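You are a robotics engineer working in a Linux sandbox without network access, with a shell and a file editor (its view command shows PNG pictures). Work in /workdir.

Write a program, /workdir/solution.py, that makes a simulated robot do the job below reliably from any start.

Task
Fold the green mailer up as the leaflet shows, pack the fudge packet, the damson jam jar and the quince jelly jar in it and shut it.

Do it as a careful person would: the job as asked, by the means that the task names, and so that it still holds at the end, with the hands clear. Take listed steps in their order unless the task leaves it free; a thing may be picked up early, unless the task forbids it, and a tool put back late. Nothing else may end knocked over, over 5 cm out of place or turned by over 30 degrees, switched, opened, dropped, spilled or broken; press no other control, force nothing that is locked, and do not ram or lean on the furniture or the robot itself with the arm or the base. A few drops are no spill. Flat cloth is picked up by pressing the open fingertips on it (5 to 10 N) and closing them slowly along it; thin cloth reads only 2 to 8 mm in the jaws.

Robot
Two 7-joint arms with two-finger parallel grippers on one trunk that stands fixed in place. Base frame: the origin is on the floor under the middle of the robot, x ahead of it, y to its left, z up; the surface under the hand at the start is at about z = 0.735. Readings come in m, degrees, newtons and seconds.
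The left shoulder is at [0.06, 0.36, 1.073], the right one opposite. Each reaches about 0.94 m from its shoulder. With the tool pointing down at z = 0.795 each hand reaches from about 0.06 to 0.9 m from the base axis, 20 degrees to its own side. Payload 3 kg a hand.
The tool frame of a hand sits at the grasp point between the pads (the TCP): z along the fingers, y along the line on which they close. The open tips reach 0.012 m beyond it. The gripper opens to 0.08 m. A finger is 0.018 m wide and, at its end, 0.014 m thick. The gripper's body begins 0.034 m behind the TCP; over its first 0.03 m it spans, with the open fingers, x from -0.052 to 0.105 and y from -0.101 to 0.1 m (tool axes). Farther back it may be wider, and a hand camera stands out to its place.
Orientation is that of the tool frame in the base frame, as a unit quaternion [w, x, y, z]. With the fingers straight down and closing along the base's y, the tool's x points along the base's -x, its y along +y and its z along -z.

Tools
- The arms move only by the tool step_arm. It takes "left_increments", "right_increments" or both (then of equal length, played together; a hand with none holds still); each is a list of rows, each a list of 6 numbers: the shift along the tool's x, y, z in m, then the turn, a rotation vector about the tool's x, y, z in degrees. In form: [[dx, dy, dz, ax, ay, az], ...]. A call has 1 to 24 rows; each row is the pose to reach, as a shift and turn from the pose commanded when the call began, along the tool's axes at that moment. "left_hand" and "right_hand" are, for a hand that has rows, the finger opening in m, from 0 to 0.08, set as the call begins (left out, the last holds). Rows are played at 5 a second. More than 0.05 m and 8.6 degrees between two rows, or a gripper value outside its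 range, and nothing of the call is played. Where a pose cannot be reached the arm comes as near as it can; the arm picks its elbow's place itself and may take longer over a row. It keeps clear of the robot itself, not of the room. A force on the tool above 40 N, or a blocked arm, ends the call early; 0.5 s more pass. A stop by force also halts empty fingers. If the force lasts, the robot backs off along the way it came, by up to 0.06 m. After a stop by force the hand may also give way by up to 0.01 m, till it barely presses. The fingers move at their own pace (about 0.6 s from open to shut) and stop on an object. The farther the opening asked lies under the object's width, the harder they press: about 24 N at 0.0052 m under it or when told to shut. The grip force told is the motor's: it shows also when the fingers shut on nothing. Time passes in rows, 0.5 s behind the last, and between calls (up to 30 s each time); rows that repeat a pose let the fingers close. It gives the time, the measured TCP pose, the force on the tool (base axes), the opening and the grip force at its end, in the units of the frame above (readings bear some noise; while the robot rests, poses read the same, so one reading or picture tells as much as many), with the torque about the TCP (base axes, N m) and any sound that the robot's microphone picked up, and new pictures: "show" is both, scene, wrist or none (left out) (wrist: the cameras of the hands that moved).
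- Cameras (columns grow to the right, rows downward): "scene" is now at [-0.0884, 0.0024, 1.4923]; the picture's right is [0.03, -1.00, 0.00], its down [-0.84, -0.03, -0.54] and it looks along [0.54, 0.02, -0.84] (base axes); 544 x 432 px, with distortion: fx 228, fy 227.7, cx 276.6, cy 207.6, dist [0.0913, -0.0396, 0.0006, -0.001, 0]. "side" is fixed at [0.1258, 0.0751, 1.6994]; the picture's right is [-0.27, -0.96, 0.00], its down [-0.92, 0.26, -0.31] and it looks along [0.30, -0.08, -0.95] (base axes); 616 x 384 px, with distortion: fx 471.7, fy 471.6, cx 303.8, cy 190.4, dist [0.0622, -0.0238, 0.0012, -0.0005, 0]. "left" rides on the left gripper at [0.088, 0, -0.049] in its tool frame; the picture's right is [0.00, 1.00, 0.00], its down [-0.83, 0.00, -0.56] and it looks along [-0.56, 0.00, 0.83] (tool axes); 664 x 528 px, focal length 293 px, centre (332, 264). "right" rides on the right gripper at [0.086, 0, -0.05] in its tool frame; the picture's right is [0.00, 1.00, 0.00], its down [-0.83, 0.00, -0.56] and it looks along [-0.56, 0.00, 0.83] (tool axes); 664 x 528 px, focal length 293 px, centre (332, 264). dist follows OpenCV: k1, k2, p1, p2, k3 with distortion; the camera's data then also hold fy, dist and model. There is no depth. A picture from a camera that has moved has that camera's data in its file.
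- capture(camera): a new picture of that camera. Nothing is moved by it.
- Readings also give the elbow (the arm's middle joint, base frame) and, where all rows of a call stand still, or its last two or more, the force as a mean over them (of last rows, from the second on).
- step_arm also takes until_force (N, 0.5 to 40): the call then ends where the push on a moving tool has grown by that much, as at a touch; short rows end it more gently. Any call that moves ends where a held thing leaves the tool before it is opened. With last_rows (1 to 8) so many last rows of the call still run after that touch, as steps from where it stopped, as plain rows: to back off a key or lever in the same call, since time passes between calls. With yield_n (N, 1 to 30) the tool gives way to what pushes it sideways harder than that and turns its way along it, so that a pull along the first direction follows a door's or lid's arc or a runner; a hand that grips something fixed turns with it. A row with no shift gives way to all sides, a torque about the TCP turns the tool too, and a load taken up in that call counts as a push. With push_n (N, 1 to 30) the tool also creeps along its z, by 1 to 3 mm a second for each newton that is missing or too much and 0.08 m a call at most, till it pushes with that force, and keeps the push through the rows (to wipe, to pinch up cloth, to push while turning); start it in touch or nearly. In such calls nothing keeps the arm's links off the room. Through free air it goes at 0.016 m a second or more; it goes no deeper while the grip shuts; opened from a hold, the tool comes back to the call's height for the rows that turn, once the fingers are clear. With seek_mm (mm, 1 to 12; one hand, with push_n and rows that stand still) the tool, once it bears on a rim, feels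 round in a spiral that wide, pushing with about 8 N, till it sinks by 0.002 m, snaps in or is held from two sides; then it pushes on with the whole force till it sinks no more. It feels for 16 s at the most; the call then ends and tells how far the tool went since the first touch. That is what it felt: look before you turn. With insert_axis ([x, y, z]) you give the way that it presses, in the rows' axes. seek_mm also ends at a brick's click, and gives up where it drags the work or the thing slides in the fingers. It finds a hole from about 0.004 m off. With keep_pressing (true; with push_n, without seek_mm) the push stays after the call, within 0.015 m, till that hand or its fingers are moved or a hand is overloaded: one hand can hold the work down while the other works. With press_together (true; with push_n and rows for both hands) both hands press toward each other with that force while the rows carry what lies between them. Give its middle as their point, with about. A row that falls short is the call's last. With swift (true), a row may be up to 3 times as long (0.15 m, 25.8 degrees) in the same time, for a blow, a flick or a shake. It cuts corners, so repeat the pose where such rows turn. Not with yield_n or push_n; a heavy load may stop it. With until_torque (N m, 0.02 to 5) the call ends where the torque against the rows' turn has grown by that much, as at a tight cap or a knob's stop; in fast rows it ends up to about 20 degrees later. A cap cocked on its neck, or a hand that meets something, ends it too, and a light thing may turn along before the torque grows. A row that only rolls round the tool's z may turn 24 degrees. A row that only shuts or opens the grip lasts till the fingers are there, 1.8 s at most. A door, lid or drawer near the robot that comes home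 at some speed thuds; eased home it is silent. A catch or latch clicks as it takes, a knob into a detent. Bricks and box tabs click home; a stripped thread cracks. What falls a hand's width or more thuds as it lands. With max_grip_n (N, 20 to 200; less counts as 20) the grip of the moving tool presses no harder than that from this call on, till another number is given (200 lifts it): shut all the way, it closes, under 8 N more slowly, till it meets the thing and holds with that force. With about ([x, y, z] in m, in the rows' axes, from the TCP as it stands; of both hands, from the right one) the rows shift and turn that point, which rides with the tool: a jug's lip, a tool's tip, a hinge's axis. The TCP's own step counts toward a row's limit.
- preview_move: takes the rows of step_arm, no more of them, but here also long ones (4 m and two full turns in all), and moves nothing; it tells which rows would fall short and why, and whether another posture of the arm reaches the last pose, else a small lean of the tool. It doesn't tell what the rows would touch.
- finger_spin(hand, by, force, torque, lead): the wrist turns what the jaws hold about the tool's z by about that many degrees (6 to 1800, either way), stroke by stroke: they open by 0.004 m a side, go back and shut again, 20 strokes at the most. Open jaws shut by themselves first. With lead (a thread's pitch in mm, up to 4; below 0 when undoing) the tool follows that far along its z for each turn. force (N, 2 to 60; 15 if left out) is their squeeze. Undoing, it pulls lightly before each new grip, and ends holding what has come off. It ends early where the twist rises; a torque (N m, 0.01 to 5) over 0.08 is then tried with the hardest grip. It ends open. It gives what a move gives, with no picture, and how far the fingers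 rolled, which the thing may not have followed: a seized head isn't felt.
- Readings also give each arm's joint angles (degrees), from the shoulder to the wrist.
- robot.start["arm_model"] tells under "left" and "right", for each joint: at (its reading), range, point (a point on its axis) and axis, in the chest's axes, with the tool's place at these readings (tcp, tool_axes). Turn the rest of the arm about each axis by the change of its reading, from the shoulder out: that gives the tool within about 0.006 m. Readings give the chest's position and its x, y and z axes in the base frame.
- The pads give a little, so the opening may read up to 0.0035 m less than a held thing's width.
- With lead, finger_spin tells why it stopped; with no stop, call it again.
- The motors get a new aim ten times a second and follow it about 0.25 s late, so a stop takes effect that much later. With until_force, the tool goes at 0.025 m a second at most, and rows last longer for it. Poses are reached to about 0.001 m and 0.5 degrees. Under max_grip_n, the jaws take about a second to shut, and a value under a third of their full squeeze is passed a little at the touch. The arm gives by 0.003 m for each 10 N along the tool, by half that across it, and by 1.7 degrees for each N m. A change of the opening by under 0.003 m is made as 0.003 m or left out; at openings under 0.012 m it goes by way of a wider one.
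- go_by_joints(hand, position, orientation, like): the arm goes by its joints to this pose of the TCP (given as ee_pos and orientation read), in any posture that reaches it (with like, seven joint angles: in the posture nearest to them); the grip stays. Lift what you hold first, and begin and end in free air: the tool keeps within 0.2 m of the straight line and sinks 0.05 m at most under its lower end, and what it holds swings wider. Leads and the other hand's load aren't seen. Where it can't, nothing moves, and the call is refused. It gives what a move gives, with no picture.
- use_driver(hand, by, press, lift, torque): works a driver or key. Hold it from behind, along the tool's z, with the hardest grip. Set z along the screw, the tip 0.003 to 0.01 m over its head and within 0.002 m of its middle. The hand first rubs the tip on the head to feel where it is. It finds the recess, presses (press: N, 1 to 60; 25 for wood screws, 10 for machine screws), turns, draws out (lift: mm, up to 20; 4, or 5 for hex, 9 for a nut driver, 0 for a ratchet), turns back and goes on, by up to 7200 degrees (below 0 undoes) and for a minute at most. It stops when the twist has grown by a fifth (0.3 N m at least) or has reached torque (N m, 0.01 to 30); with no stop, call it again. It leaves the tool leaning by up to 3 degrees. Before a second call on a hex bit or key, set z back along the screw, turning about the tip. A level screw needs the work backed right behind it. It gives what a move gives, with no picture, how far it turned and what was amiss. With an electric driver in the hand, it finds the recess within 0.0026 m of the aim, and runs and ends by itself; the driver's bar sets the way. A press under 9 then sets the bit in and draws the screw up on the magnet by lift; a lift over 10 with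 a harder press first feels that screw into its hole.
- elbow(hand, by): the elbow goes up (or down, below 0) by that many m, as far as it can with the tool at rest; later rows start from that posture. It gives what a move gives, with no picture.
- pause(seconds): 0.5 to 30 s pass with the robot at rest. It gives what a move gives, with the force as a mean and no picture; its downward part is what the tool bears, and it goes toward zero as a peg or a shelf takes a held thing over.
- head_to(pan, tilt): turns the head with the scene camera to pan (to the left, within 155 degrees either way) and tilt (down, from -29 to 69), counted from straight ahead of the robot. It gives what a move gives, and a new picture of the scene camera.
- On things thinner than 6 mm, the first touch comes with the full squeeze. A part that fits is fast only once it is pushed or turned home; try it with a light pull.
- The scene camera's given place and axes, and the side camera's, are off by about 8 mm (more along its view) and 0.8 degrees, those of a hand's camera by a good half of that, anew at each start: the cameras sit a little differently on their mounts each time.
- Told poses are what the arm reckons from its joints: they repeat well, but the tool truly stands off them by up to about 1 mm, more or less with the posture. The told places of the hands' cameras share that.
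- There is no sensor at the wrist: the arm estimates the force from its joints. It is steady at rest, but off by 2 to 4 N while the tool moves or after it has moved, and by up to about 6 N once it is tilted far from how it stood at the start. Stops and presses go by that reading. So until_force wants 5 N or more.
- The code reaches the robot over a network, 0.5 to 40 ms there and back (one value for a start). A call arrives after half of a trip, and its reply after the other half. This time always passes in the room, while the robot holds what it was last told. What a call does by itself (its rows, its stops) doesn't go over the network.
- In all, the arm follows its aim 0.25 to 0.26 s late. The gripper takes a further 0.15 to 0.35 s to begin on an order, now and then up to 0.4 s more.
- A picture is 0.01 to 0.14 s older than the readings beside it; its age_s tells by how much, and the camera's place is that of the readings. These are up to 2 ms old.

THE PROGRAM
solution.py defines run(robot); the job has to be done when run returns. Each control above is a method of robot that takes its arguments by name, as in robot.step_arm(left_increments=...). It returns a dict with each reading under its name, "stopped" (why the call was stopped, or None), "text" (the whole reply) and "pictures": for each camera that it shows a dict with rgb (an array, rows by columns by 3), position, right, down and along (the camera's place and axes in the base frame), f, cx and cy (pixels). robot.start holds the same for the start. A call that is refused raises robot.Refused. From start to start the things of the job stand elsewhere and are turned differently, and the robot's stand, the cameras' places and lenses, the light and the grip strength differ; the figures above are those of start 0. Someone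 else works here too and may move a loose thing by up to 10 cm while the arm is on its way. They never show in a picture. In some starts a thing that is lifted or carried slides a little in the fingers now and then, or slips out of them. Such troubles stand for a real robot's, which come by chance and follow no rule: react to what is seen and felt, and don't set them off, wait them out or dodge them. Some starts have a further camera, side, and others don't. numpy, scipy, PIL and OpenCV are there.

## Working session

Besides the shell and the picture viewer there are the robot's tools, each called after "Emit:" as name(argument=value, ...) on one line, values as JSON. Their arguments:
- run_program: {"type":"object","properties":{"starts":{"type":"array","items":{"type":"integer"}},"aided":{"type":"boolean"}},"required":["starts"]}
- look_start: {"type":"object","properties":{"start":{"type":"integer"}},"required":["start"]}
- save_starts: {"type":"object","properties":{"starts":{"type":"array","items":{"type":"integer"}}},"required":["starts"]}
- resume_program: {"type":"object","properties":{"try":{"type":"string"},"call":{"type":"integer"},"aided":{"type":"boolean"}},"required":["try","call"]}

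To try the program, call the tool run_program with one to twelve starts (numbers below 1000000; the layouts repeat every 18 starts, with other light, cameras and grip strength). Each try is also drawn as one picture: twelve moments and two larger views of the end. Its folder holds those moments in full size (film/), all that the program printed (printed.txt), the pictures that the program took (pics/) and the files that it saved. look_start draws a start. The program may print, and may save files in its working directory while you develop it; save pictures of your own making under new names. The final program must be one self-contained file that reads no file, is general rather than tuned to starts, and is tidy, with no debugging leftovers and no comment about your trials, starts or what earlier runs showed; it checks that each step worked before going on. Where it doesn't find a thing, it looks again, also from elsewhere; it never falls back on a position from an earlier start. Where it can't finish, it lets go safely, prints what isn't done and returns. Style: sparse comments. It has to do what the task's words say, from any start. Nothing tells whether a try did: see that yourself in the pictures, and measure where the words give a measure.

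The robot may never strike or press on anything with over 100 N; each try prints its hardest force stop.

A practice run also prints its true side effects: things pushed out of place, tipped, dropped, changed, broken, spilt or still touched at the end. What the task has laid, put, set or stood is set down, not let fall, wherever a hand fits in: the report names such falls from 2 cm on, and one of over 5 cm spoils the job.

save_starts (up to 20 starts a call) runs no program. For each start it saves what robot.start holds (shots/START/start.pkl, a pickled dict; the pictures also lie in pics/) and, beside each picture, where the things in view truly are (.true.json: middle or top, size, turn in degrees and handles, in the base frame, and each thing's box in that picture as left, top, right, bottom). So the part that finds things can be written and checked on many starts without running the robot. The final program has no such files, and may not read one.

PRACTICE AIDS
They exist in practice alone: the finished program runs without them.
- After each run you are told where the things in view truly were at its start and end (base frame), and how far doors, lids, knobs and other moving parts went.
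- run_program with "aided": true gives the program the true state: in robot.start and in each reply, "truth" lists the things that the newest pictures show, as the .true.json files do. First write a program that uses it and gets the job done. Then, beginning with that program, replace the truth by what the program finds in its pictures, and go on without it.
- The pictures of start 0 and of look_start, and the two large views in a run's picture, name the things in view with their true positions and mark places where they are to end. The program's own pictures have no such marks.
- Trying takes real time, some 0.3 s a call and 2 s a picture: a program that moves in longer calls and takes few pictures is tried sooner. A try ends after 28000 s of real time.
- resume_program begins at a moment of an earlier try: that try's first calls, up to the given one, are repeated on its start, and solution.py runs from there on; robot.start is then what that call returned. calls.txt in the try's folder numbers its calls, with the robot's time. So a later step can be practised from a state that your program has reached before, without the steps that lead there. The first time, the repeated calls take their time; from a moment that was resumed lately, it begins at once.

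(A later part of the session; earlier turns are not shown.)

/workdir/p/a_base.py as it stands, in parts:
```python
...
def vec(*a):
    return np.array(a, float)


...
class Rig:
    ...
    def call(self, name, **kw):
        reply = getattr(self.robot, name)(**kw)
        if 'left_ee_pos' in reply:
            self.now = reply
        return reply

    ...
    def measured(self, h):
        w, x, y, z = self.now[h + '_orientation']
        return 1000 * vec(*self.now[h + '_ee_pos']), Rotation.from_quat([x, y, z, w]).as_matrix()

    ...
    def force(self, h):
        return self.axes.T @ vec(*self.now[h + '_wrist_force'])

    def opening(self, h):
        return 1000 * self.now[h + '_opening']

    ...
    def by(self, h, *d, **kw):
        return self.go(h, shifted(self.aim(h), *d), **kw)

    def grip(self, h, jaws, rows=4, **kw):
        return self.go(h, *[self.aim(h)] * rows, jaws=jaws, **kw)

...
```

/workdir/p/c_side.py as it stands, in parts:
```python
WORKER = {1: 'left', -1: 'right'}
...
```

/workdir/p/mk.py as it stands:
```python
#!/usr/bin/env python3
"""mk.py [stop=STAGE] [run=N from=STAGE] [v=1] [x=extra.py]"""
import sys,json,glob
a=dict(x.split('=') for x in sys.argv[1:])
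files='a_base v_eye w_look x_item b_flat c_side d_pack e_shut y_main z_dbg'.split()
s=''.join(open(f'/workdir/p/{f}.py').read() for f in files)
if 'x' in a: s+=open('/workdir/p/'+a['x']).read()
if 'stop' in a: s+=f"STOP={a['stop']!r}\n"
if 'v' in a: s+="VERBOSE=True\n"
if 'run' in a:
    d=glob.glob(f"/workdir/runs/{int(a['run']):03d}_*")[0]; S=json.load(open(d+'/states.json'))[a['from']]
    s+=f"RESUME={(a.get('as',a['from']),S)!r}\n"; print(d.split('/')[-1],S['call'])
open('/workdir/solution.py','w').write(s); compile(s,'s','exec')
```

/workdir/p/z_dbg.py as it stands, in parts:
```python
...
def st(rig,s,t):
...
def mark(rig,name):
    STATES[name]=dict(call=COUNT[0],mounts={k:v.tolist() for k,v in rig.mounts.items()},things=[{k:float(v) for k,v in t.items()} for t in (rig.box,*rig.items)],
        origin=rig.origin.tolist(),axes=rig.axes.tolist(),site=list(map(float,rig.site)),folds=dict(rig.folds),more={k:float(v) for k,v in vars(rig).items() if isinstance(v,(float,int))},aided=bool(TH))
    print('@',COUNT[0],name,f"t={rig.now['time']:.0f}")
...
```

```bash
cd /workdir/p; cat v_eye.py w_look.py x_item.py
```

```text
def ramp(a, low, high):
    return np.clip((a - low) / (high - low), 0, 1)


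class Picture:
    """A camera's picture, with its colours taken relative to the wooden table."""

    def __init__(self, data, mount):
        self.eye, self.mount = 1000 * vec(*data['position']), mount
        self.axes = np.array([data['right'], data['down'], data['along']], float)
        self.focal, self.centre = vec(data['f'], data.get('fy', data['f'])), vec(data['cx'], data['cy'])
        self.barrel = data.get('dist', (0, 0))[:2]
        r, g, b = cv2.split(np.log(cv2.GaussianBlur(np.float32(data['rgb']), (0, 0), .8) + 4))
        wood = (r - g > .03) & (r - g < .36) & (g - b > .15)
        green, blue, light = (c - (np.median(c[wood]) if wood.any() else 0) for c in (g - r, b - g, g))
        card = ramp(green, .05, .55)
        other = 1 - ramp(green, .3, .42)
        self.maps = {'card': card * ramp(blue, .6, .4),
                     'green': ramp(green, .42, .56) * ramp(blue, .6, .4),
                     'wood': ramp(abs(green), .16, .08) * ramp(blue, .22, .12),
                     'damson': ramp(blue, .3, .6) * ramp(green, .2, .1),
                     'quince': ramp(green, -.1, -.24) * ramp(blue, .3, .15),
                     'fudge': ramp(green + blue, .03, .23) * ramp(blue, .34, .24) * ramp(light, .05, .25) * other,
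                     'jar': ramp(np.hypot(green / .32, blue / .4), .15, .9) * other,
                     'packet': ramp(green + blue, .02, .24) * other}
        for name in 'damson', 'quince', 'fudge', 'jar', 'packet':
            self.maps[name] = cv2.morphologyEx(self.maps[name], cv2.MORPH_CLOSE, np.ones((3, 3)))

    def project(self, points):
        """Pixels and depths of points in the base frame."""
        tilt = Rotation.from_rotvec(self.mount[3:], degrees=True).as_matrix()
        p = ((points - self.eye) @ self.axes.T - self.mount[:3]) @ tilt
        xy = p[..., :2] / np.maximum(p[..., 2:], 1)
        r = np.minimum((xy ** 2).sum(-1, keepdims=True), 2.5)
        return self.centre + self.focal * xy * (1 + r * (self.barrel[0] + r * self.barrel[1])), p[..., 2]

    def read(self, name, pixels):
        return sample(self.maps[name], pixels)


def sample(image, pixels):
    return map_coordinates(image, np.moveaxis(pixels[..., ::-1], -1, 0), order=1)


def oblong(x0, x1, y0, y1):
    return (x0, y0), (x1, y0), (x1, y1), (x0, y1)


def prism(outline, low, high):
    return np.array([(x, y, z) for z in (low, high) for x, y in outline], float)


EAR = (87.4, 51), (132.5, 51), (132.5, 94), (105, 110), (87.4, 110)
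OUTLINES = {'base': oblong(-90.8, 90.8, -49, 49), 'front': oblong(-87.4, 87.4, -112, -49),
            'back': oblong(-87.4, 87.4, 49, 112), 'lid': oblong(-79.6, 79.6, 112, 206.6),
            'flap': [(s * x, y) for s in (-1, 1) for x, y in ((74.5, 206.6), (74.5, 245), (69, 258), (56, 263))]}
for _end, _s in (('L', -1), ('R', 1)):
    for _name, _outline in (
            ('fear', [(x, -y) for x, y in EAR]), ('bear', EAR), ('out', oblong(90.8, 153.8, -50, 50)),
            ('top', oblong(153.8, 160.6, -49, 49)), ('in', ((160.6, -45), (221.9, -42.5), (221.9, 42.5), (160.6, 45))),
            ('wing', ((79.6, 115), (96, 117), (112, 126), (126, 141), (133, 157), (133, 181), (79.6, 199)))):
        OUTLINES[_name + _end] = [(_s * x, y) for x, y in _outline]


class Thing(dict):
    """A place, a heading and fold angles, with the convex solids that they arrange."""

    def __init__(self, name, colour, edge, solid=None, period=360):
        super().__init__(dict.fromkeys(('x', 'y', 'z', 'yaw', *HINGES), 0.0), z=TABLE)
        self.name, self.colour, self.edge, self.solid, self.period = name, colour, edge, solid, period
        self.width = 0 if solid is None else np.ptp(solid[:, 1])
        self.loose = dict(x=20, y=20, yaw=20) if period > 10 else dict(x=20, y=20)

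    def place(self):
        return vec(self['x'], self['y'], self['z'])

    def parts(self):
        if self.solid is not None:
            return [self.solid]
        return [prism(OUTLINES[k], -1.5, 1.5) @ R.T + t for k in OUTLINES for R, t in [panel(k, self)]]

    def solids(self):
        return [p @ rz(self['yaw']).T + self.place() for p in self.parts()]

    def spots(self):
        """Points that should show the thing's colour and, round an item, points that should not."""
        inside = np.vstack([(p[len(p) // 2:] - p[len(p) // 2:].mean(0)) * k + p[len(p) // 2:].mean(0)
                            for p in self.parts() for k in ((.7,) if self.solid is None else (.2, .5, .8))])
        if self.solid is None:
            return inside, np.full(len(inside), 1 / len(inside))
        around = prism(circle(62, 12), 0, 0)[:12]
        return np.vstack([inside, around]), np.r_[np.full(len(inside), 1 / len(inside)), np.full(12, -1 / 12)]


def circle(radius, n):
    return [(radius * cs(a), radius * sn(a)) for a in np.arange(n) * 360 / n]


def search(pictures, thing, xs, ys, yaws):
    """Puts the thing where its colour is on a grid of places, and tells how well that agrees (1 at best)."""
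    spots, weights = thing.spots()
    grid = np.stack(np.meshgrid(xs, ys, thing['z']), -1).reshape(-1, 1, 3)
    best = -1
    for yaw in yaws:
        points = grid + spots @ rz(yaw).T
        seen, known = 0, .3
        for picture in pictures:
            pixels = picture.project(points)[0]
            own = picture.read(thing.colour, pixels)
            seen, known = seen + own, known + np.maximum(own, picture.read('wood', pixels))
        score = seen / np.maximum(known, 1) @ weights
        if score.max() > best:
            best = score.max()
            thing['x'], thing['y'], _ = grid[score.argmax(), 0]
            thing['yaw'] = yaw
    return best


def outline(picture, solids, flat):
    """Points on the expected silhouette, as blends of the solids' corners, and their outward normals."""
    pixels, depth = picture.project(np.vstack(solids))
    mask, blends, normals, first = np.zeros(picture.maps['wood'].shape, np.uint8), [], [], 0
    for solid in solids:
        own, first = np.arange(first, first + len(solid)), first + len(solid)
        if depth[own].min() < 25:
            continue
        if flat:  # The cut edges of card are brown, so only the face turned to the camera counts.
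            n = len(solid) // 2
            own = own[n:] if (picture.eye - solid[0]) @ (solid[n] - solid[0]) > 0 else own[:n]
        hull = own[cv2.convexHull(np.float32(pixels[own]), returnPoints=False)[:, 0]]
        cv2.fillConvexPoly(mask, np.int32(pixels[hull] * 8), 1, shift=3)
        for i, j in zip(hull, np.roll(hull, -1)):
            along = pixels[j] - pixels[i]
            n = min(int(np.hypot(*along) / 5 + .6), 60)
            blends += [(i, j, (k + .5) / n) for k in range(n)]
            normals += [vec(along[1], -along[0]) / (np.hypot(*along) + 1e-9)] * n
    blends, normals = np.reshape(blends, (-1, 3)), np.reshape(normals, (-1, 2))
    mix = np.zeros((len(blends), first))
    for ends, share in (blends[:, 0], 1 - blends[:, 2]), (blends[:, 1], blends[:, 2]):
        mix[np.arange(len(mix)), ends.astype(int)] = share
    free = sample(np.float32(1 - mask), picture.project(mix @ np.vstack(solids))[0] + 2.5 * normals) > .9
    return mix[free], normals[free]


def edges(picture, thing, reach):
    """Where the thing really ends against the table, within that many mm of each point of its outline."""
    solids = thing.solids()
    mix, normals = outline(picture, solids, thing.solid is None)
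    pixels, depth = picture.project(mix @ np.vstack(solids))
    scale = picture.focal[0] / np.maximum(depth, 25)
    limit = np.clip(reach * scale, 2.5, 60)
    steps = np.arange(-int(limit.max(initial=3)) - 3, limit.max(initial=3) + 6)
    rays = pixels[:, None] + steps[:, None] * normals[:, None]
    own, wood = picture.read(thing.edge, rays), picture.read('wood', rays)
    a, b = own[:, 2:-4], own[:, 3:-3]
    offset = steps[2:-4] + (a - .5) / np.maximum(a - b, 1e-3)
    clean = (own[:, :-6] + own[:, 1:-5] > 1.2) & (wood[:, 5:-1] + wood[:, 6:] > 1.2)
    far = np.where((a >= .5) & (b < .5) & clean, abs(offset), np.inf)
    offset, found = offset[np.arange(len(far)), far.argmin(1)], far.min(1) < limit
    margin = np.maximum(3, 4 * scale)[:, None] * normals
    wrong = ~found & (np.maximum(picture.read('wood', pixels - margin), picture.read(thing.colour, pixels + margin)) > .7)
    return (picture, mix[found], normals[found], (pixels * normals).sum(1)[found] + offset[found],
            np.maximum(.7, .6 * scale[found]), wrong.sum())


def fit(pictures, thing, loose, mounts=(), reaches=(24, 18, 12, 8, 5, 3, 3)):
    """Fits the loose numbers, given with their spreads, to the silhouettes; tells what share of these agrees."""
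    free = [(thing, k, thing[k], spread) for k, spread in loose.items()]
    free += [(m, k, 0, spread) for m in mounts for k, spread in enumerate((6, 6, 6, .6, .6, .6))]
    spreads = vec(*[f[3] for f in free])
    for reach in reaches:
        found = [edges(p, thing, reach) for p in pictures]

        def misses():
            corners = np.vstack(thing.solids())
            return np.concatenate([((p.project(mix @ corners)[0] * normals).sum(1) - goal) / noise
                                   for p, mix, normals, goal, noise, _ in found])

        miss, slopes = misses(), []
        for owner, k, _, _ in free:
            owner[k] += .01
            slopes.append((misses() - miss) / .01)
            owner[k] -= .01
        J, step = np.array(slopes).T, np.zeros(len(free))
        drift = vec(*[owner[k] - prior for owner, k, prior, _ in free])
        for _ in range(5):
            weight = .2 / (1 + ((miss + J @ step) / (reach / 3)) ** 2)
            step = -np.linalg.solve(J.T * weight @ J + np.diag(spreads ** -2), J.T * weight @ miss + drift / spreads ** 2)
        for (owner, k, _, _), d in zip(free, step):
            owner[k] += d
    good = (abs(miss + J @ step) < 2.5).sum()
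    return good / (len(miss) + sum(f[5] for f in found) + 8)


def things():
    jar = prism(circle(21.6, 16), 0, 40)
    return (Thing('green mailer', 'green', 'card'), Thing('fudge packet', 'fudge', 'packet', prism(oblong(-39, 39, -21, 21), 0, 19), 180),
            Thing('damson jam jar', 'damson', 'jar', jar, 1), Thing('quince jelly jar', 'quince', 'jar', jar, 1))


def snap(rig, *cameras):
    return [Picture(rig.call('capture', camera=c)['pictures'][c], rig.mounts[c]) for c in cameras or CAMERAS]


def rest(rig, *hands, height=150):
    """Beside the work, with the hand's camera looking at it."""
    for h in hands:
        s = SIGN[h]
        rig.rise(h, height)
        rig.jump(h, rig.local(at(hand(-90 * s, 90 * s, 65), (*rig.site + (0, 240 * s), TABLE + 200))), 25)


def hunt(pictures, thing, near=None):
    """Searches the table, or only that many mm round the thing's last place."""
    step, period = (15, 360) if thing.solid is None else (7, thing.period)
    xs, ys, yaws = np.arange(200, 850, step), np.arange(-600, 620, step), np.arange(0, period, 10)
    if near:
        xs, ys = (thing[k] + np.arange(-near, near + 1, step) for k in 'xy')
    last = dict(thing)
    if search(pictures, thing, xs, ys, yaws) > .4:
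        return True
    thing.update(last)
    return False


def find(rig, item):
    """Looks for an item from the resting places, and then from nearer by."""
    rest(rig, *HANDS)
    pictures = snap(rig)
    for h, x in (None, 0), ('left', 380), ('right', 380), ('left', 560), ('right', 560):
        if h:
            rig.jump(h, rig.local((vec(x, 360 * SIGN[h], TABLE + 280), DOWN)))
            pictures += snap(rig, h, 'scene')
            rest(rig, h)
        if hunt(pictures, item) and fit(pictures, item, item.loose) > .3:
            return
    raise Trouble(f'the {item.name} was not found')


def see(rig, *cameras, **folds):
    """Measures the mailer and works in its frame from then on. Folds are expected near the angles last given."""
    rig.folds.update(folds)
    box, loose = rig.box, dict(x=15, y=15, yaw=8, **{k: 10 for k, a in rig.folds.items() if a not in (0, 90)})
    box.update(dict.fromkeys(HINGES, 0), **rig.folds)
    for lost in False, True, True:
        pictures, last = snap(rig, *cameras), dict(box)
        if not lost or hunt(pictures, box, 150):
            quality = fit(pictures, box, loose)
            error(rig, f'see {quality:.2f}')  #D
            if quality > .6:
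                return rig.frame(box['x'], box['y'], box['yaw'])
        box.update(last)
    raise Trouble('the mailer does not look as it should')


def bare(pictures, xy):
    """Whether some picture shows bare table at each of these places."""
    points = np.insert(np.asarray(xy, float), 2, TABLE, axis=-1)
    return np.max([p.read('wood', p.project(points)[0]) for p in pictures], axis=0) > .5


def choose_site(rig, pictures):
    """As far out as is handy, with room before the leaflet to turn the blank."""
    grid = np.stack(np.meshgrid(np.arange(580, 740, 8), np.arange(-200, 201, 8)), -1).reshape(-1, 2) + (0, MIDDLE)
    taken = grid[~bare(pictures, grid)]
    for thing in rig.box, *rig.items:
        for solid in thing.solids():
            hull = cv2.convexHull(np.float32(solid[:, :2]))
            taken = [p for p in taken if cv2.pointPolygonTest(hull, tuple(map(float, p)), True) < -18]
    rig.turning = min([480, *(x - np.sqrt(245 ** 2 - (y - MIDDLE) ** 2) for x, y in taken)])
    rig.site = vec(np.clip(rig.turning + 60, 440, 470), MIDDLE)
    rig.turning = max(rig.turning, 395.0)
    print('site', rig.turning, rig.site)  #D


def survey(rig):
    """Finds everything, and learns from several views of the blank how the cameras really sit."""
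    rig.call('head_to', pan=0, tilt=55)
    rest(rig, *HANDS)
    for _ in range(3):
        pictures = snap(rig, 'scene')
        for h in HANDS:
            for x, camera in (440, 180), (520, 0):
                rig.jump(h, rig.local((vec(x, 60 + 60 * SIGN[h], TABLE + 240), hand(camera))))
                pictures += snap(rig, h)
            rest(rig, h)
            pictures += snap(rig, h)
        if hunt(pictures, rig.box):
            quality = fit(pictures, rig.box, dict(x=30, y=30, yaw=20), rig.mounts.values(), (30, 24, 18, 12, 8, 5, 3, 2, 2))
            error(rig, f'survey {quality:.2f}')  #D
            if quality > .8:
                break
        for mount in rig.mounts.values():
            mount[:] = 0
    else:
        raise Trouble('the blank was not found')
    for item in rig.items:
        if not hunt(pictures, item) or fit(pictures, item, item.loose) < .3:
            find(rig, item)
    choose_site(rig, pictures)
    return pictures


HOVER = 105


def nip(rig, h, width):
    """Closes the jaws in steps until they hold something soft."""
    for jaws in width + np.arange(1, -18, -3):
        rig.grip(h, jaws, 6, max_grip_n=20)
        if rig.now[h + '_grip_force'] > 6:
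            return


def holds(rig, h, item):
    return abs(rig.opening(h) - item.width + 2) < 7 and rig.now[h + '_grip_force'] > 2


def grasp(rig, h, item, bearings, height):
    """The handiest bearing for an item, and the turn from it that its shape, its neighbours and the arm ask for."""
    parts = np.vstack([BULK, (0, 47, TIP), (0, -47, TIP)])

    def cost(R, a):
        p, Q = at(rz(a) @ R, item.place() + (0, 0, height))
        low = [b[:2] for b in parts @ Q.T + p if b[2] < TABLE + 48]
        room = min([45, *(np.linalg.norm(b - other.place()[:2]) for b in low for other in rig.items if other is not item)])
        return 30 * (45 - room) + abs(a) + max(rig.posture(h, (p + (0, 0, z), Q), 25)[0] for z in (0, HOVER - height))

    turns = wrap(item['yaw'] + vec(0, 180)) if item.period > 1 else (0, -45, 45, -90, 90)
    least, i, a = min((cost(R, a) + 30 * i, i, a) for i, R in enumerate(bearings) for a in turns)
    if least == np.inf:
        raise Trouble(f'the {item.name} is out of reach')
    return bearings[i], a


def take(rig, h, item, bearings, height):
    """Picks an item up by a little. It is looked at again on the way down, as it may have been moved."""
    def pose(z):
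        turned = a + wrap(item['yaw'] - a, 180) if item.period > 1 else a
        return rig.local(at(rz(turned) @ R, item.place() + (0, 0, z)))

    level = None
    for _ in range(14):
        if level is None:
            level, (R, a) = HOVER, grasp(rig, h, item, bearings, height)
            rig.travel(h, pose(level), level, 80, 25)
        was, pictures = item.place(), snap(rig, h)
        if not hunt(pictures, item, 140) or (quality := fit(pictures, item, item.loose)) < .25:
            print('unseen', level)  #D
            if level == HOVER:
                find(rig, item)
            level = None
            continue
        error(rig, f'take {level} {quality:.2f}', item)  #D
        settled, level = level < HOVER and np.linalg.norm(item.place() - was) < 8, 60
        rig.go(h, pose(level), step=25)
        if not settled:
            continue
        if rig.go(h, pose(height), step=8, until_force=9, strict=False):
            if item.period > 1:
                nip(rig, h, item.width)
            else:
                rig.grip(h, 0, 6, max_grip_n=200)
            if holds(rig, h, item) and rig.by(h, 0, 0, 12, step=5, strict=False) and holds(rig, h, item):
                return R
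        say(rig, 'missed', h)  #D
        rig.grip(h, 80, max_grip_n=200)
        level = None
    raise Trouble(f'the {item.name} could not be picked up')


def set_down(rig, h, item, pose):
    """Lowers a held item until it stands, and lets go."""
    rig.go(h, pose, step=5, until_force=9, strict=False)
    held = holds(rig, h, item)
    rig.grip(h, item.width + 5, max_grip_n=200)
    return held


def park(rig, item, pictures):
    """Stands an item aside, out of the way of the blank and the hands."""
    h = HANDS[int(item['y'] < rig.box['y'])]
    others = [other.place()[:2] for other in rig.items if other is not item]
    out, height = (410, 5) if item.period > 1 else (470, 12)
    ring = np.array(circle(55, 12))
    spots = [vec(x, MIDDLE + SIGN[h] * y) for x in range(380, 621, 20) for y in (out, out + 30, out + 60)]
    spots = [p for p in spots if all(np.linalg.norm(p - o) > 105 for o in others)
             and (bare(pictures, p + ring) | (np.linalg.norm(p + ring - item.place()[:2], axis=1) < 60)).all()]
    if not spots:
        raise Trouble(f'there is no room to stand the {item.name} aside')
    spot = min(spots, key=lambda p: np.linalg.norm(p - item.place()[:2]) + abs(p[0] - 460))
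    for _ in range(4):
        R = take(rig, h, item, (hand(180, 0, 18), hand(180, 0, 33)), height)
        way = np.linspace(item.place()[:2], spot, 20)
        lift = 47 if min(np.linalg.norm(way - o, axis=1).min() for o in others) < 85 else 12
        rig.by(h, 0, 0, lift - 12, step=12, strict=False)
        if rig.go(h, at(R, (*spot, height + lift)), at(R, (*spot, height + 10)), step=16, swing=6, strict=False) \
                and set_down(rig, h, item, at(R, (*spot, height))):
            item.update(x=spot[0], y=spot[1], yaw=0)
            rig.grip(h, 70, 2)
            return rest(rig, h)
        say(rig, 'lost', h)  #D
        item['x'], item['y'] = rig.pose(h)[0][:2]
        if holds(rig, h, item):
            set_down(rig, h, item, at(rig.pose(h)[1], (item['x'], item['y'], height)))
        rig.grip(h, 80, max_grip_n=200)
    raise Trouble(f'the {item.name} could not be stood aside')


def clear_table(rig):
    pictures = survey(rig)
    for item in sorted(rig.items, key=lambda item: -abs(item['y'])):
        if item.period > 1 or item['y'] < MIDDLE + 450:
            park(rig, item, pictures)
```

```bash
cd /workdir; ls runs | tail -30; ls dev; cat p/off.py; ls shots | head -30
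```

```text
108_start4
109_start4
110_start4
111_start4
112_start4
113_start4
113_start7
114_start4
115_start4
116_start4
117_start4
118_start4
119_start4
120_start4
121_start4
122_start0
122_start15
122_start3
122_start8
123_start0
124_start0
125_start0
126_start0
127_start0
128_start0
129_start0
130_start0
131_start0
132_start0
133_start0
a_base.py
b_flat.py
c_side.py
d_pack.py
e1.py
e10.py
e11.py
e12.py
e2.py
e3.py
e4.py
e5.py
e6.py
e7.py
e8.py
e9.py
e_shut.py
geo.py
kin.py
last.sh
lay.py
lib0.py
lib1.py
m1.py
m10.py
m2.py
m3.py
m4.py
m5.py
m6.py
m7.py
m8.py
m9.py
mk.sh
rect.py
t1.py
t10.py
t11.py
t2.py
t3.py
t4.py
t5.py
t6.py
t7.py
t8.py
t9.py
top.py
tv1.py
v_eye.py
vis.py
z_dbg.py
for _f in 'a_base v_eye w_look x_item b_flat c_side d_pack e_shut y_main z_dbg'.split(): exec(open(f'/workdir/p/{_f}.py').read())
import glob,time,os,sys
def rundir(n,s='*'): return glob.glob(f'/workdir/runs/{n:03d}_start{s}')[0]
def index(d):
    fs=sorted(glob.glob(d+'/pics/*.png'),key=lambda f:int(os.path.basename(f).split('_')[0])); cs=calls(d)
    return dict(zip(cs,fs[len(fs)-len(cs):]))
def calls(d): return sorted(map(int,json.load(open(d+'/truth.json'))))
def load(d,call,mounts):
    f=index(d)[call]; D=json.load(open(f[:-3]+'json')); D['rgb']=cv2.imread(f)[...,::-1]
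    p=Picture(D,mounts[f.split('_')[-1][:-4]]); p.rgb=D['rgb']; p.cam=f.split('_')[-1][:-4]; p.call=call; return p
def settruth(d,cs):
    L=json.load(open(d+'/truth.json')); NEW.clear()
    for c in cs:
        for x in L.get(str(c),()): k=x['name'].replace('green mailer ',''); TH[k]=NEW[k]=x
class R0:
    def __init__(s,d=None,stage=None):
        s.mounts={c:np.zeros(6) for c in CAMERAS}; s.box,*s.items=things()
        if stage:
            S=json.load(open(d+'/states.json'))[stage]
            for k,v in S['mounts'].items(): s.mounts[k][:]=v
            for t,v in zip((s.box,*s.items),S['things']): t.update(v)
def draw(p,*ts,up=1,reach=3):
    im=cv2.resize(np.ascontiguousarray(p.rgb[...,::-1]),None,fx=up,fy=up,interpolation=cv2.INTER_CUBIC)
    for t in ts:
        S=t.solids(); mix,n=outline(p,S,t.solid is None)
        for u in p.project(mix@np.vstack(S))[0]: cv2.circle(im,tuple(np.int32((u+.5)*up)),1,(0,0,255),-1)
        _,mix,n,g,_,_=edges(p,t,reach); u=p.project(mix@np.vstack(S))[0]
        for u in u+n*(g-(u*n).sum(1))[:,None]: cv2.circle(im,tuple(np.int32((u+.5)*up)),1,(0,255,255),-1)
    return im
def sheet(ims,cols=3,w=500,out='/tmp/o.png'):
    ims=[cv2.resize(i if i.ndim==3 else cv2.cvtColor(np.uint8(i*255),cv2.COLOR_GRAY2BGR),(w,w*528//664),interpolation=cv2.INTER_AREA) for i in ims]
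    ims+=[ims[0]*0]*(-len(ims)%cols); cv2.imwrite(out,np.vstack([np.hstack(ims[i:i+cols]) for i in range(0,len(ims),cols)]))
0
1
10
11
12
13
14
15
16
17
2
3
4
5
6
7
8
9
```

View /workdir/start0/pics/000_side.png

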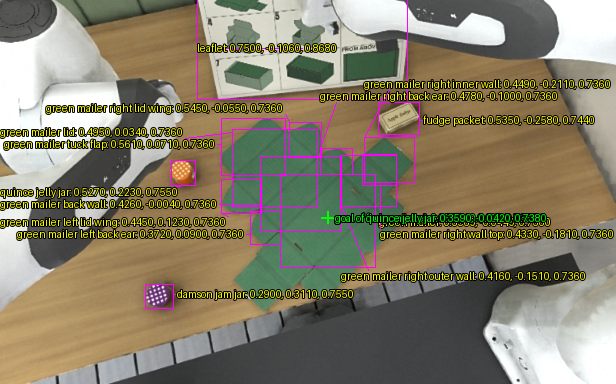

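```bash
cd /workdir; cat p/x1.py; echo ------; cat p/x2.py; echo -----; cut -c1-200 runs/132_start0/printed.txt; echo ----; cut -c1-200 runs/133_start0/printed.txt
```

```text
def trace(rig,reply): pass
def xp(rig):
    end=vec(440,10,0); rig.frame()
    for name,lean,jaws,z,step,kw in(('now',8,0,-1,7,{}),('jaws14',8,14,-1,7,{}),('lean25',25,0,-1,7,{}),('slow',8,0,-1,3,{}),('light',8,0,1,7,{}),('fast',8,0,-1,15,{}),('flat',0,0,-1,7,{})):
        def P(line,z): return {h:at(hand(180+line,line+90*SIGN[h],lean),end+rz(line)@vec(0,(115+8*(lean==0))*SIGN[h],z),y=(14+jaws/2)*SIGN[h]) for h in HANDS}
        def play(*m,**k): return rig.move({h:[P(*x)[h] for x in m] for h in HANDS},**k)
        for h in HANDS: rig.jump(h,P(0,100)[h])
        play((0,12),jaws=dict.fromkeys(HANDS,jaws)); play((0,z),step=3); a=0; out=[]
        for b in(-28,28,-28,28,0):
            if not play(*[(t,z) for t in np.linspace(a,b,9)[1:]],step=step,strict=False,**kw):
                out.append(re.search(r'row \d+ \(.',rig.heard).group(0)[4:]+f"{rig.opening('left'):.0f}/{rig.opening('right'):.0f}"); rig.move({h:[shifted(rig.aim(h),0,0,10)] for h in HANDS}); play((b,12),jaws=dict.fromkeys(HANDS,jaws)); play((b,z),step=3)
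            a=b
        print(name,out,rig.force('left').round(),rig.force('right').round()); play((0,12),(0,100)); look(rig,'')
STAGES=(xp,)
------
def xp(rig):
    s=-1; h, other = WORKER[s], WORKER[-s]
    bear(rig,h,4); rig.goal[h]=rig.measured(h); z=rig.pose(h)[0][2]-straddle(s,0,0,0)[0][2]; print(z)
    rig.go(h,straddle(s,87.4,-15,z+5),step=2); st(rig,s,'up')
    rig.go(h,straddle(s,87.4,-2,z+5),step=3); st(rig,s,'moved'); mark(rig,'moved')
    rig.grip(h,0,10,max_grip_n=20); st(rig,s,'shut')
    for _ in range(4):
        if rig.opening(h) > 11: rig.by(h, 0, 0, .8); st(rig,s,'jam')
    mark(rig,'shut')
    bear(rig,h,32); st(rig,s,'33')
    rig.call('pause',seconds=15); st(rig,s,'wait')
    rig.grip(h,16,8); rig.goal[h]=rig.measured(h); st(rig,s,'open')
    bear(rig,h,32); st(rig,s,'34')
STAGES=(xp,)
-----
@ 257 xp t=507
@ 284 lid t=554
289 level f84 b92? l5 o87.6 t79.6 tab=48.49,14.9 g=0.0 op63.7 [-85. -22.  40.] [ 4. -2. 21.] [-0.45  0.22  0.  ] box0,-1,-0.7 T1
294 32 f84 b92? l4 o87.6 t79.9 tab=48.39,14.9 g=0.6 op63.7 [-85. -22.  40.] [ 2. -1. 32.] [-0.65  0.2  -0.11] box0,-1,-1.1 T0
298 held f84 b87? l4 o88.6 t93.7 tab=48.13,12.5 g=0.1 op63.4 [-86. -22.  38.] [-1. -2. 27.] [-0.43  0.09 -0.11] box-0,-2,-1.7 T1
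302 40 f84 b86? l4 o89.0 t93.9 tab=59.27,5.7 g=0.1 op39.7 [-86. -22.  38.] [-1. -3. 27.] [-0.42  0.08 -0.1 ] box-1,-2,-1.6 T1
306 26 f84 b92? l3 o89.1 t93.1 tab=65.30,3.5 g=2.6 op26.6 [-85. -22.  39.] [ 2. -3. 27.] [-0.47  0.05 -0.04] box-0,-2,-1.7 T1
@ 306 26 t=594
311 15 f84 b91? l3 o89.1 t92.7 tab=65.51,3.5 g=1.7 op26.6 [-85. -21.  39.] [ 4. -7. 15.] [-0.1   0.02 -0.01] box-1,-2,-1.6 T1
315 shut f83 b90? l3 o89.0 t90.2 tab=66.57,3.5 g=18.6 op21.1 [-87. -21.  39.] [ 3. -5. 15.] [-0.04  0.15  0.17] box-3,-2,-2.0 T0
321 33 f83 b90? l3 o89.0 t90.2 tab=66.79,3.4 g=18.3 op20.8 [-86. -21.  39.] [-3.  2. 33.] [-0.16  0.13  0.15] box-3,-2,-2.0 T0
325 wait f83 b90? l3 o89.0 t90.0 tab=66.79,3.4 g=18.3 op20.8 [-87. -21.  39.] [-3.  2. 33.] [-0.26  0.02  0.18] box-3,-2,-2.0 T0
329 open f82 b90? l2 o89.0 t87.2 tab=67.98,3.4 g=16.1 op19.8 [-87. -21.  39.] [-3. -3.  3.] [ 0.2  -0.43 -0.04] box-3,-3,-3.0 T0
  MSG 330 stopped in row 3 (right hand): the force on the tool passed its limit at 46 N (the readings are from after the stop); the commanded pose is now the measured one
  l p=[ 96 12 136] F=[-1 2 3] o=56 q=[ 30  8  -3 144  81  36 -136]
  r p=[-87 -22 39] F=[ 0 -2 2] o=20 q=[  3  36  27 120  -7  46 -146]
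333 34 f82 b88? l2 o89.0 t85.7 tab=68.75,3.4 g=15.3 op19.5 [-87. -22.  39.] [-0. -2.  2.] [ 0.05 -0.11  0.09] box-3,-5,-3.3 T0
DONE
@ 333 end t=623
----
@ 306 xp t=594
27.79563858882856
314 up f82 b86? l2 o88.8 t87.3 tab=61.76,5.6 g=0.8 op25.9 [-89. -17.  41.] [-2. -1. -2.] [ 0.13 -0.21 -0.13] box-6,-4,-6.1 T1
318 moved f82 b86? l2 o89.0 t86.5 tab=63.00,5.1 g=1.1 op26.2 [-89.  -4.  42.] [-0. -1. -1.] [ 0.03  0.13 -0.09] box-5,4,-8.5 T3
@ 318 moved t=601
322 shut f80 b89? l3 o89.2 t76.8 tab=73.93,3.2 g=19.1 op16.6 [-88.  -4.  42.] [-1. -0. -2.] [ 0.   -0.11 -0.06] box-2,9,-5.4 T2
326 jam f80 b89? l3 o89.2 t76.7 tab=74.04,3.2 g=18.8 op16.6 [-88.  -4.  42.] [-2. -0. -2.] [ 0.01 -0.13 -0.04] box-2,9,-5.4 T2
330 jam f80 b88? l4 o89.2 t76.3 tab=74.38,3.2 g=18.8 op16.6 [-88.  -4.  42.] [-1. -1. -4.] [ 0.19 -0.04 -0.08] box-1,9,-5.5 T2
334 jam f80 b88? l3 o89.2 t75.7 tab=74.62,3.3 g=18.0 op16.3 [-88.  -5.  44.] [-0. -1. -4.] [0.17 0.07 0.03] box-1,9,-5.5 T2
338 jam f80 b86? l3 o89.3 t75.2 tab=75.07,3.2 g=17.4 op16.0 [-88.  -5.  45.] [-1. -1. -3.] [ 0.14  0.   -0.03] box-1,9,-5.3 T3
@ 338 shut t=608
347 33 f80 b90? l4 o89.7 t74.1 tab=75.09,3.2 g=17.0 op15.7 [-88.  -4.  41.] [-5. 12. 33.] [-0.46 -0.07 -0.22] box-1,9,-5.2 T1
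351 wait f80 b89? l4 o89.9 t73.8 tab=75.32,3.2 g=16.5 op15.7 [-88.  -5.  41.] [-5.  9. 32.] [-0.56 -0.02 -0.18] box-1,8,-5.5 T1
355 open f79 b90? l2 o89.4 t73.6 tab=76.44,3.2 g=4.0 op16.3 [-88.  -6.  41.] [-1. -2. -2.] [0.13 0.02 0.01] box-0,4,-7.8 T0
360 34 f79 b87? l2 o90.0 t72.5 tab=76.47,3.1 g=2.6 op16.6 [-88.  -9.  41.] [-3.  2. 32.] [-0.88  0.17  0.07] box-0,3,-7.2 T3
DONE
@ 360 end t=637
```

```bash
cd /workdir; cut -c1-200 runs/112_start4/printed.txt | head -70; echo; cut -c1-200 runs/131_start0/printed.txt | tail -60
```

```text
18 f88 b81 l1 o89.0 t80.9 tab=70.99,3.4 g=3.0 op18.6 [-85. -22.  39.] [ 3. -1.  8.] [-0.12  0.27  0.01] box-1,1,-0.2 T0 
  MSG stopped in row 4 (right hand): the held thing left the tool; the commanded pose is now the measured one
  l p=[ 65 -49 49] F=[-1 0 2] o=3 q=[ -1 33 32 132 33 12 -98]
  r p=[-87 -19 40] F=[ 3 -2 2] o=18 q=[  3  35  26 120  -6  48 -147]
up f88 b80 l1 o89.2 t75.9 tab=74.50,3.3 g=0.8 op17.9 [-87. -19.  44.] [3. 0. 0.] [0.14 0.15 0.17] box-0,0,-0.1 T0 
moved f88 b80 l0 o89.3 t74.2 tab=75.21,3.3 g=1.1 op17.9 [-87.  -4.  43.] [ 4. -1.  1.] [0.22 0.37 0.18] box-0,1,-0.2 T0 
  MSG stopped in row 4 (right hand): the held thing left the tool; the commanded pose is now the measured one
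  l p=[ 68 -50 49] F=[0 0 1] o=3 q=[ -2 33 32 132 34 11 -98]
  r p=[-88 -4 43] F=[3 0 1] o=9 q=[  2  33  27 124  -6  46 -147]
shut f89 b80 l0 o90.0 t68.9 tab=84.50,3.1 g=35.8 op9.1 [-88.  -4.  43.] [ 3. -1.  1.] [0.12 0.29 0.08] box0,0,-0.1 T0 stopped in row 4 (right hand): the held thing left the tool; the commanded pose is
light f89 b80 l0 o90.3 t68.4 tab=84.52,3.1 g=36.8 op9.1 [-87.  -5.  43.] [ 0.  3. 14.] [0.29 0.42 0.1 ] box1,-0,0.2 T0 
light f89 b79 l0 o89.9 t70.2 tab=82.78,3.0 g=6.6 op10.3 [-87.  -5.  41.] [-0.  3. 11.] [-0.35  0.42  0.19] box0,-0,-0.0 T0 
30 f89 b79 l0 o90.0 t70.1 tab=82.78,2.9 g=6.6 op10.3 [-87.  -6.  41.] [-3.  9. 29.] [-0.61  0.31  0.17] box0,-0,0.0 T0 
open f89 b79 l0 o89.5 t69.2 tab=77.05,3.6 g=0.5 op16.4 [-87.  -6.  41.] [1. 2. 4.] [-0.04  0.15 -0.06] box-0,-0,0.1 T0 
37 f89 b79 l0 o89.5 t73.4 tab=76.56,3.2 g=0.1 op16.3 [-87.  -7.  40.] [-4.  8. 36.] [-1.12  0.03 -0.1 ] box0,-0,0.3 T0 
shut f89 b79 l0 o90.1 t67.9 tab=84.55,3.2 g=35.5 op9.1 [-88.  -5.  45.] [-2.  0.  1.] [ 0.1   0.14 -0.18] box0,-0,0.2 T0 
light f89 b79 l0 o90.1 t67.4 tab=84.23,3.2 g=2.7 op9.3 [-87.  -5.  45.] [-1.  0.  1.] [ 0.08  0.19 -0.06] box0,-0,0.1 T0 
30 f89 b79 l0 o90.3 t70.9 tab=83.52,2.8 g=5.6 op9.8 [-87.  -7.  41.] [-4.  7. 29.] [-0.52  0.35  0.2 ] box1,-0,0.2 T0 
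open f89 b79 l0 o89.5 t69.0 tab=77.17,3.6 g=0.5 op16.4 [-87.  -7.  41.] [1. 1. 4.] [ 0.06  0.01 -0.01] box-0,-0,0.4 T0 
37 f89 b79 l0 o89.7 t73.7 tab=76.54,3.1 g=0.0 op16.3 [-86.  -7.  40.] [-4.  9. 36.] [-1.05  0.06 -0.03] box0,-0,0.3 T0 
shut f89 b79 l0 o90.2 t67.4 tab=84.56,3.2 g=35.8 op9.1 [-87.  -5.  42.] [-2.  1.  4.] [-0.07  0.05 -0.12] box1,-0,0.0 T0 
light f89 b78 l0 o90.1 t66.7 tab=84.38,3.3 g=3.4 op9.3 [-87.  -5.  42.] [ 1. -0.  2.] [ 0.34  0.31 -0.04] box1,0,0.0 T0 
30 f89 b79 l0 o90.4 t70.1 tab=83.44,2.9 g=5.1 op9.8 [-87.  -6.  41.] [-4.  8. 31.] [-0.6   0.45  0.07] box1,-1,0.2 T0 
open f89 b80 l0 o90.4 t73.7 tab=83.31,2.5 g=0.1 op15.8 [-86.  -7.  40.] [-1.  7. 25.] [-0.57  0.23  0.06] box1,-1,0.2 T0 
  MSG stopped in row 2 (right hand): the force on the tool passed its limit at 42 N (the readings are from after the stop); the commanded pose is now the measured one
  l p=[ 69 -51 49] F=[1 0 2] o=3 q=[ -2 33 32 132 34 11 -98]
  r p=[-85 -9 40] F=[ 0 -2 1] o=16 q=[  2  33  27 125  -8  42 -145]
latched f89 b81 l-0 o90.4 t79.5 tab=83.38,1.8 g=0.1 CLICK op15.8 [-85.  -9.  39.] [-2.  6. 25.] [-0.56  0.15  0.01] box1,-0,0.5 T0 heard: click
one front=89 back=88 fearL=90? outL=90 topL=78 inL=101 fearR=87 bearR=88? outR=58 |-0,-0,0.5 
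@ 386 one
@ 400 handed
hooked f89 b88 l-1 o89.6 t97.8 tab=57.44,5.8 g=0.6 op26.3 [87. -4. 43.] [-0.  0.  2.] [-0.25 -0.22  0.15] box8,-0,0.2 T0 
@ 412 hooked
shut f89 b88 l-1 o90.4 t82.6 tab=68.20,3.3 g=25.5 op17.8 [87. -4. 44.] [1. 1. 4.] [-0.15  0.35  0.02] box5,-1,0.1 T0 
jam f89 b88 l-1 o90.4 t82.4 tab=68.31,3.3 g=24.6 op17.8 [87. -4. 44.] [1. 1. 4.] [-0.17  0.35  0.02] box4,-1,0.1 T0 
jam f89 b88 l-1 o90.0 t70.3 tab=84.56,2.9 g=36.2 op9.2 [87. -5. 44.] [0. 1. 0.] [-0.22 -0.02  0.06] box-0,-1,-0.1 T0 
  MSG stopped in row 2 (left hand): the held thing left the tool; the commanded pose is now the measured one
  l p=[87 -4 44] F=[0 1 2] o=9 q=[  5  33  25 123  -4  46 -148]
  r p=[-338  -6 230] F=[ 2 -1 1] o=26 q=[ 2 -14  0 152  0 43  3]
light f89 b88 l-1 o90.1 t70.4 tab=84.55,2.9 g=35.6 op9.2 [87. -5. 44.] [ 2.  4. 15.] [-0.43 -0.14  0.18] box-1,-2,-0.0 T0 
light f89 b88 l-1 o90.2 t69.7 tab=82.90,3.0 g=0.6 op10.4 [87. -6. 42.] [ 0.  2. 12.] [-0.41 -0.03  0.  ] box-1,-2,-0.0 T0 
30 f89 b88 l-0 o90.2 t72.5 tab=84.58,2.6 g=36.4 op9.3 [86. -6. 41.] [ 2.  5. 29.] [-0.01 -0.14 -0.09] box-1,-2,0.2 T0 
open f89 b88 l-0 o89.7 t75.6 tab=83.26,2.4 g=0.1 op16.3 [86. -6. 41.] [-1. -1.  1.] [-0.23 -0.16  0.25] box-1,-2,0.4 T0 
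latched f89 b89 l-0 o90.3 t90.5 tab=83.27,0.5 g=0.1 CLICK op16.3 [85. -6. 39.] [-1.  5. 27.] [-0.93 -0.2   0.05] box-1,-2,0.3 T0 heard: click
@ 453 latched
two front=89 back=89 fearL=90? outL=90 topL=78 inL=101? fearR=89 bearR=85? outR=90 topR=90 inR=89 |-1,-2,0.2 
@ 460 two

@ 195 prepare_sides t=356
203 see 0.88 at 471,7,90 err -0.0,-0.8,-0.2 front=64 back=59 
224 see 0.85 at 470,6,91 err -0.6,-0.1,-0.1 front=64 back=49 fearR=94(-12) bearR=0?(+80) outR=64(-5) topR=0(+5) inR=1(+5) 
236 see 0.89 at 472,6,91 err 0.2,-0.2,0.2 front=63 back=50 fearR=93(-13) bearR=74 outR=63(-3) topR=0(+4) 
257 see 0.87 at 470,7,90 err 1.1,-0.3,0.1 front=62 back=49 fearL=94(-12) bearL=0?(+80) outL=64(-3) inL=1(+4) fearR=92(-10) bearR=74 outR=58 
@ 257 hook_left t=507
273 palm f89 b52? l-0 o87.2 t62.7 tab=51.76,15.2 g=0.0 op63.4 [-86. -24.  43.] [-3.  3. 15.] [-0.35 -1.25  0.16] box1,-0,0.0 T0
289 lid f90 b90? l5 o87.6 t60.3 tab=51.62,15.3 g=0.7 op63.7 [-86. -23.  44.] [-0. -3. 13.] [-0.14 -1.12 -0.15] box0,-0,0.3 T0
298 P f91 b91 l1 o88.8 t75.8 tab=68.00,4.9 g=1.4 op25.9 [-85. -20.  41.] [ 2. -3. 20.] [-0.38 -0.08  0.12] box-0,-1,-0.3 T0
  MSG 302 stopped in row 6 (left hand): the force on the tool passed its limit at 49 N (the readings are from after the stop); the commanded pose is now the measured one
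  l p=[ 68 -79 64] F=[-3 0 2] o=53 q=[ 0 38 24 114 24 47 -83]
  r p=[-86 -21 42] F=[0 1 2] o=26 q=[  5  35  25 119  -6  47 -146]
313 18 f85 b76 l1 o89.2 t68.6 tab=68.68,5.4 g=8.3 op19.8 [-88. -19.  42.] [-3. -1. 12.] [-0.44  0.25  0.31] box-6,2,0.9 T0
  MSG 314 stopped in row 7 (right hand): the held thing left the tool; the commanded pose is now the measured one
  l p=[ 69 -50 51] F=[-3 0 4] o=3 q=[ -4 33 32 132 31 14 -97]
  r p=[-88 -18 46] F=[-1 0 -2] o=18 q=[  4  35  26 119  -6  49 -147]
319 up f85 b76? l1 o89.4 t64.8 tab=70.04,5.4 g=1.7 op18.6 [-88. -19.  46.] [-4. -1. -2.] [ 0.22 -0.11  0.11] box-5,2,0.9 T1
323 moved f84 b76 l1 o89.6 t63.6 tab=69.22,5.7 g=1.8 op18.6 [-88.  -6.  47.] [-3. -4. -2.] [ 0.09 -0.13  0.07] box-5,5,-0.4 T1
@ 323 latch_left t=593
  MSG 324 stopped in row 8 (right hand): the held thing left the tool; the commanded pose is now the measured one
  l p=[ 70 -49 51] F=[-2 1 5] o=3 q=[ -3 33 32 132 31 14 -96]
  r p=[-89 -6 46] F=[ 0 0 -1] o=13 q=[  4  34  26 122  -5  47 -147]
329 shut f85 b76? l1 o90.4 t58.5 tab=81.80,4.2 g=3.4 op10.2 [-90.  -6.  46.] [-5. -1. -1.] [-0.08  0.03  0.17] box-4,4,-0.0 T0
  MSG 330 stopped in row 3 (right hand): the held thing left the tool; the commanded pose is now the measured one
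  l p=[ 71 -49 50] F=[-2 -1 3] o=3 q=[ -2 33 31 132 30 14 -96]
  r p=[-90 -6 45] F=[ 1 -1 -2] o=9 q=[  4  34  26 122  -6  47 -147]
339 30 f85 b76? l1 o90.4 t60.7 tab=84.45,3.9 g=23.8 op9.0 [-91.  -7.  45.] [-5.  7. 29.] [0.07 0.43 0.34] box-3,3,0.3 T0
343 open f85 b76? l1 o90.4 t61.4 tab=76.18,4.4 g=0.7 op16.0 [-89.  -8.  42.] [-2.  5. 20.] [-0.76  0.11  0.14] box-4,2,0.6 T0
349 37 f85 b77 l1 o90.4 t70.0 tab=74.45,3.6 g=1.3 op16.6 [-89.  -9.  41.] [-3.  9. 36.] [-1.13  0.09  0.09] box-4,2,0.6 T0
358 shut f85 b78? l1 o90.3 t62.8 tab=84.45,3.7 g=23.7 op9.0 [-92.  -7.  43.] [-6. -1. -1.] [-0.2  -0.28  0.48] box-4,1,0.9 T0
365 light f85 b78? l1 o90.2 t62.7 tab=83.46,3.7 g=3.0 op9.6 [-92.  -7.  43.] [-3.  0. -2.] [-0.15  0.01  0.33] box-5,1,1.4 T0
372 30 f86 b78? l1 o90.5 t66.1 tab=82.38,3.3 g=5.5 op10.6 [-91.  -8.  42.] [-10.   7.  29.] [-0.74 -0.06  0.29] box-5,1,1.4 T0
376 open f86 b78? l1 o89.8 t62.3 tab=77.82,4.2 g=0.2 op16.6 [-92.  -9.  42.] [ 1. -0. -1.] [0.02 0.06 0.19] box-5,0,1.6 T0
  MSG 379 stopped in row 1 (right hand): the force on the tool passed its limit at 43 N (the readings are from after the stop); the commanded pose is now the measured one
  l p=[ 69 -50 50] F=[-1 -1 9] o=3 q=[ -3 33 32 132 31 13 -96]
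  r p=[-89 -11 41] F=[ 3 -1 4] o=17 q=[  4  34  26 123  -8  43 -145]
  MSG 386 stopped in row 2 (right hand): the held thing left the tool; the commanded pose is now the measured one
  l p=[ 69 -51 50] F=[ 0 -2 3] o=3 q=[ -3 33 32 132 31 13 -97]
  r p=[-90 -12 40] F=[-1 4 4] o=12 q=[  4  33  26 124 -10  41 -145]
393 37 f87 b79 l1 o90.2 t70.2 tab=80.21,3.0 g=0.0 op16.6 [-90. -14.  39.] [-5.  5. 23.] [-0.64 -0.28  0.04] box-5,-1,2.3 T0
403 shut f87 b78? l1 o90.3 t62.6 tab=84.58,3.7 g=24.2 op9.0 [-91. -12.  42.] [-6. -0. -2.] [ 0.02 -0.28  0.29] box-4,-1,2.1 T0
410 light f87 b78? l1 o90.4 t62.2 tab=84.48,3.7 g=24.0 op9.3 [-91. -13.  41.] [-10.   3.  13.] [0.2  0.16 0.4 ] box-5,-1,2.4 T0
416 light f87 b78? l1 o90.4 t64.2 tab=81.92,3.6 g=3.5 op10.9 [-90. -13.  40.] [-7.  3. 16.] [-0.22 -0.06  0.09] box-4,-2,2.5 T0
423 30 f87 b79? l1 o90.4 t68.3 tab=81.17,3.1 g=5.4 op11.5 [-90. -14.  39.] [-10.   6.  29.] [-0.89 -0.05  0.08] box-4,-2,2.5 T0
427 open f87 b79 l1 o90.5 t70.7 tab=76.07,3.3 g=0.4 op16.6 [-89. -14.  39.] [-6.  5. 23.] [-0.62 -0.27 -0.08] box-4,-2,2.6 T0
  MSG 429 stopped in row 3 (right hand): the force on the tool passed its limit at 49 N (the readings are from after the stop); the commanded pose is now the measured one
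  l p=[ 69 -50 48] F=[-2 1 3] o=3 q=[ -3 33 32 132 31 12 -96]
  r p=[-88 -16 39] F=[-1 0 2] o=17 q=[  4  33  26 125 -10  37 -144]
432 37 f87 b78 l1 o89.4 t67.6 tab=74.48,4.2 g=0.2 op16.6 [-88. -16.  39.] [-1.  0.  2.] [-0.12  0.03  0.02] box-4,-2,2.6 T0
FAILED 434 Trouble('the tab did not click into its slot') ['latch_left:1037', 'latch:1018']
```

```bash
cd /workdir/p; cat > x3.py <<'EOF'
def push(rig,h,want,s,n=10):
    for _ in range(n):
        miss=vec(*want)-rig.force(h)
        if np.abs(miss).max()<1.5: break
        moved=rig.by(h,*-np.clip(miss/(6,8,3.3),-2,2),step=1,strict=False); c='click' in rig.heard
        st(rig,s,'push')
        if c: return True
        if not moved and 'limit' in rig.heard: break
def xp(rig):
    s=-1; h=WORKER[s]
    for _ in range(3):
        if rig.now[h+'_grip_force']<20 or rig.opening(h)>11: rig.grip(h,0,8); st(rig,s,'shut')
    rig.call('pause',seconds=10)
    rig.grip(h,rig.opening(h)+1,8); rig.goal[h]=rig.measured(h); st(rig,s,'loose'); mark(rig,'loose')
    push(rig,h,(-8*s,0,6),s,4) or push(rig,h,(-10*s,0,35),s,8)
STAGES=(xp,)
EOF
./mk.py run=131 from=latch_left as=xp v=1 x=x3.py
```

```text
131_start0 323
```

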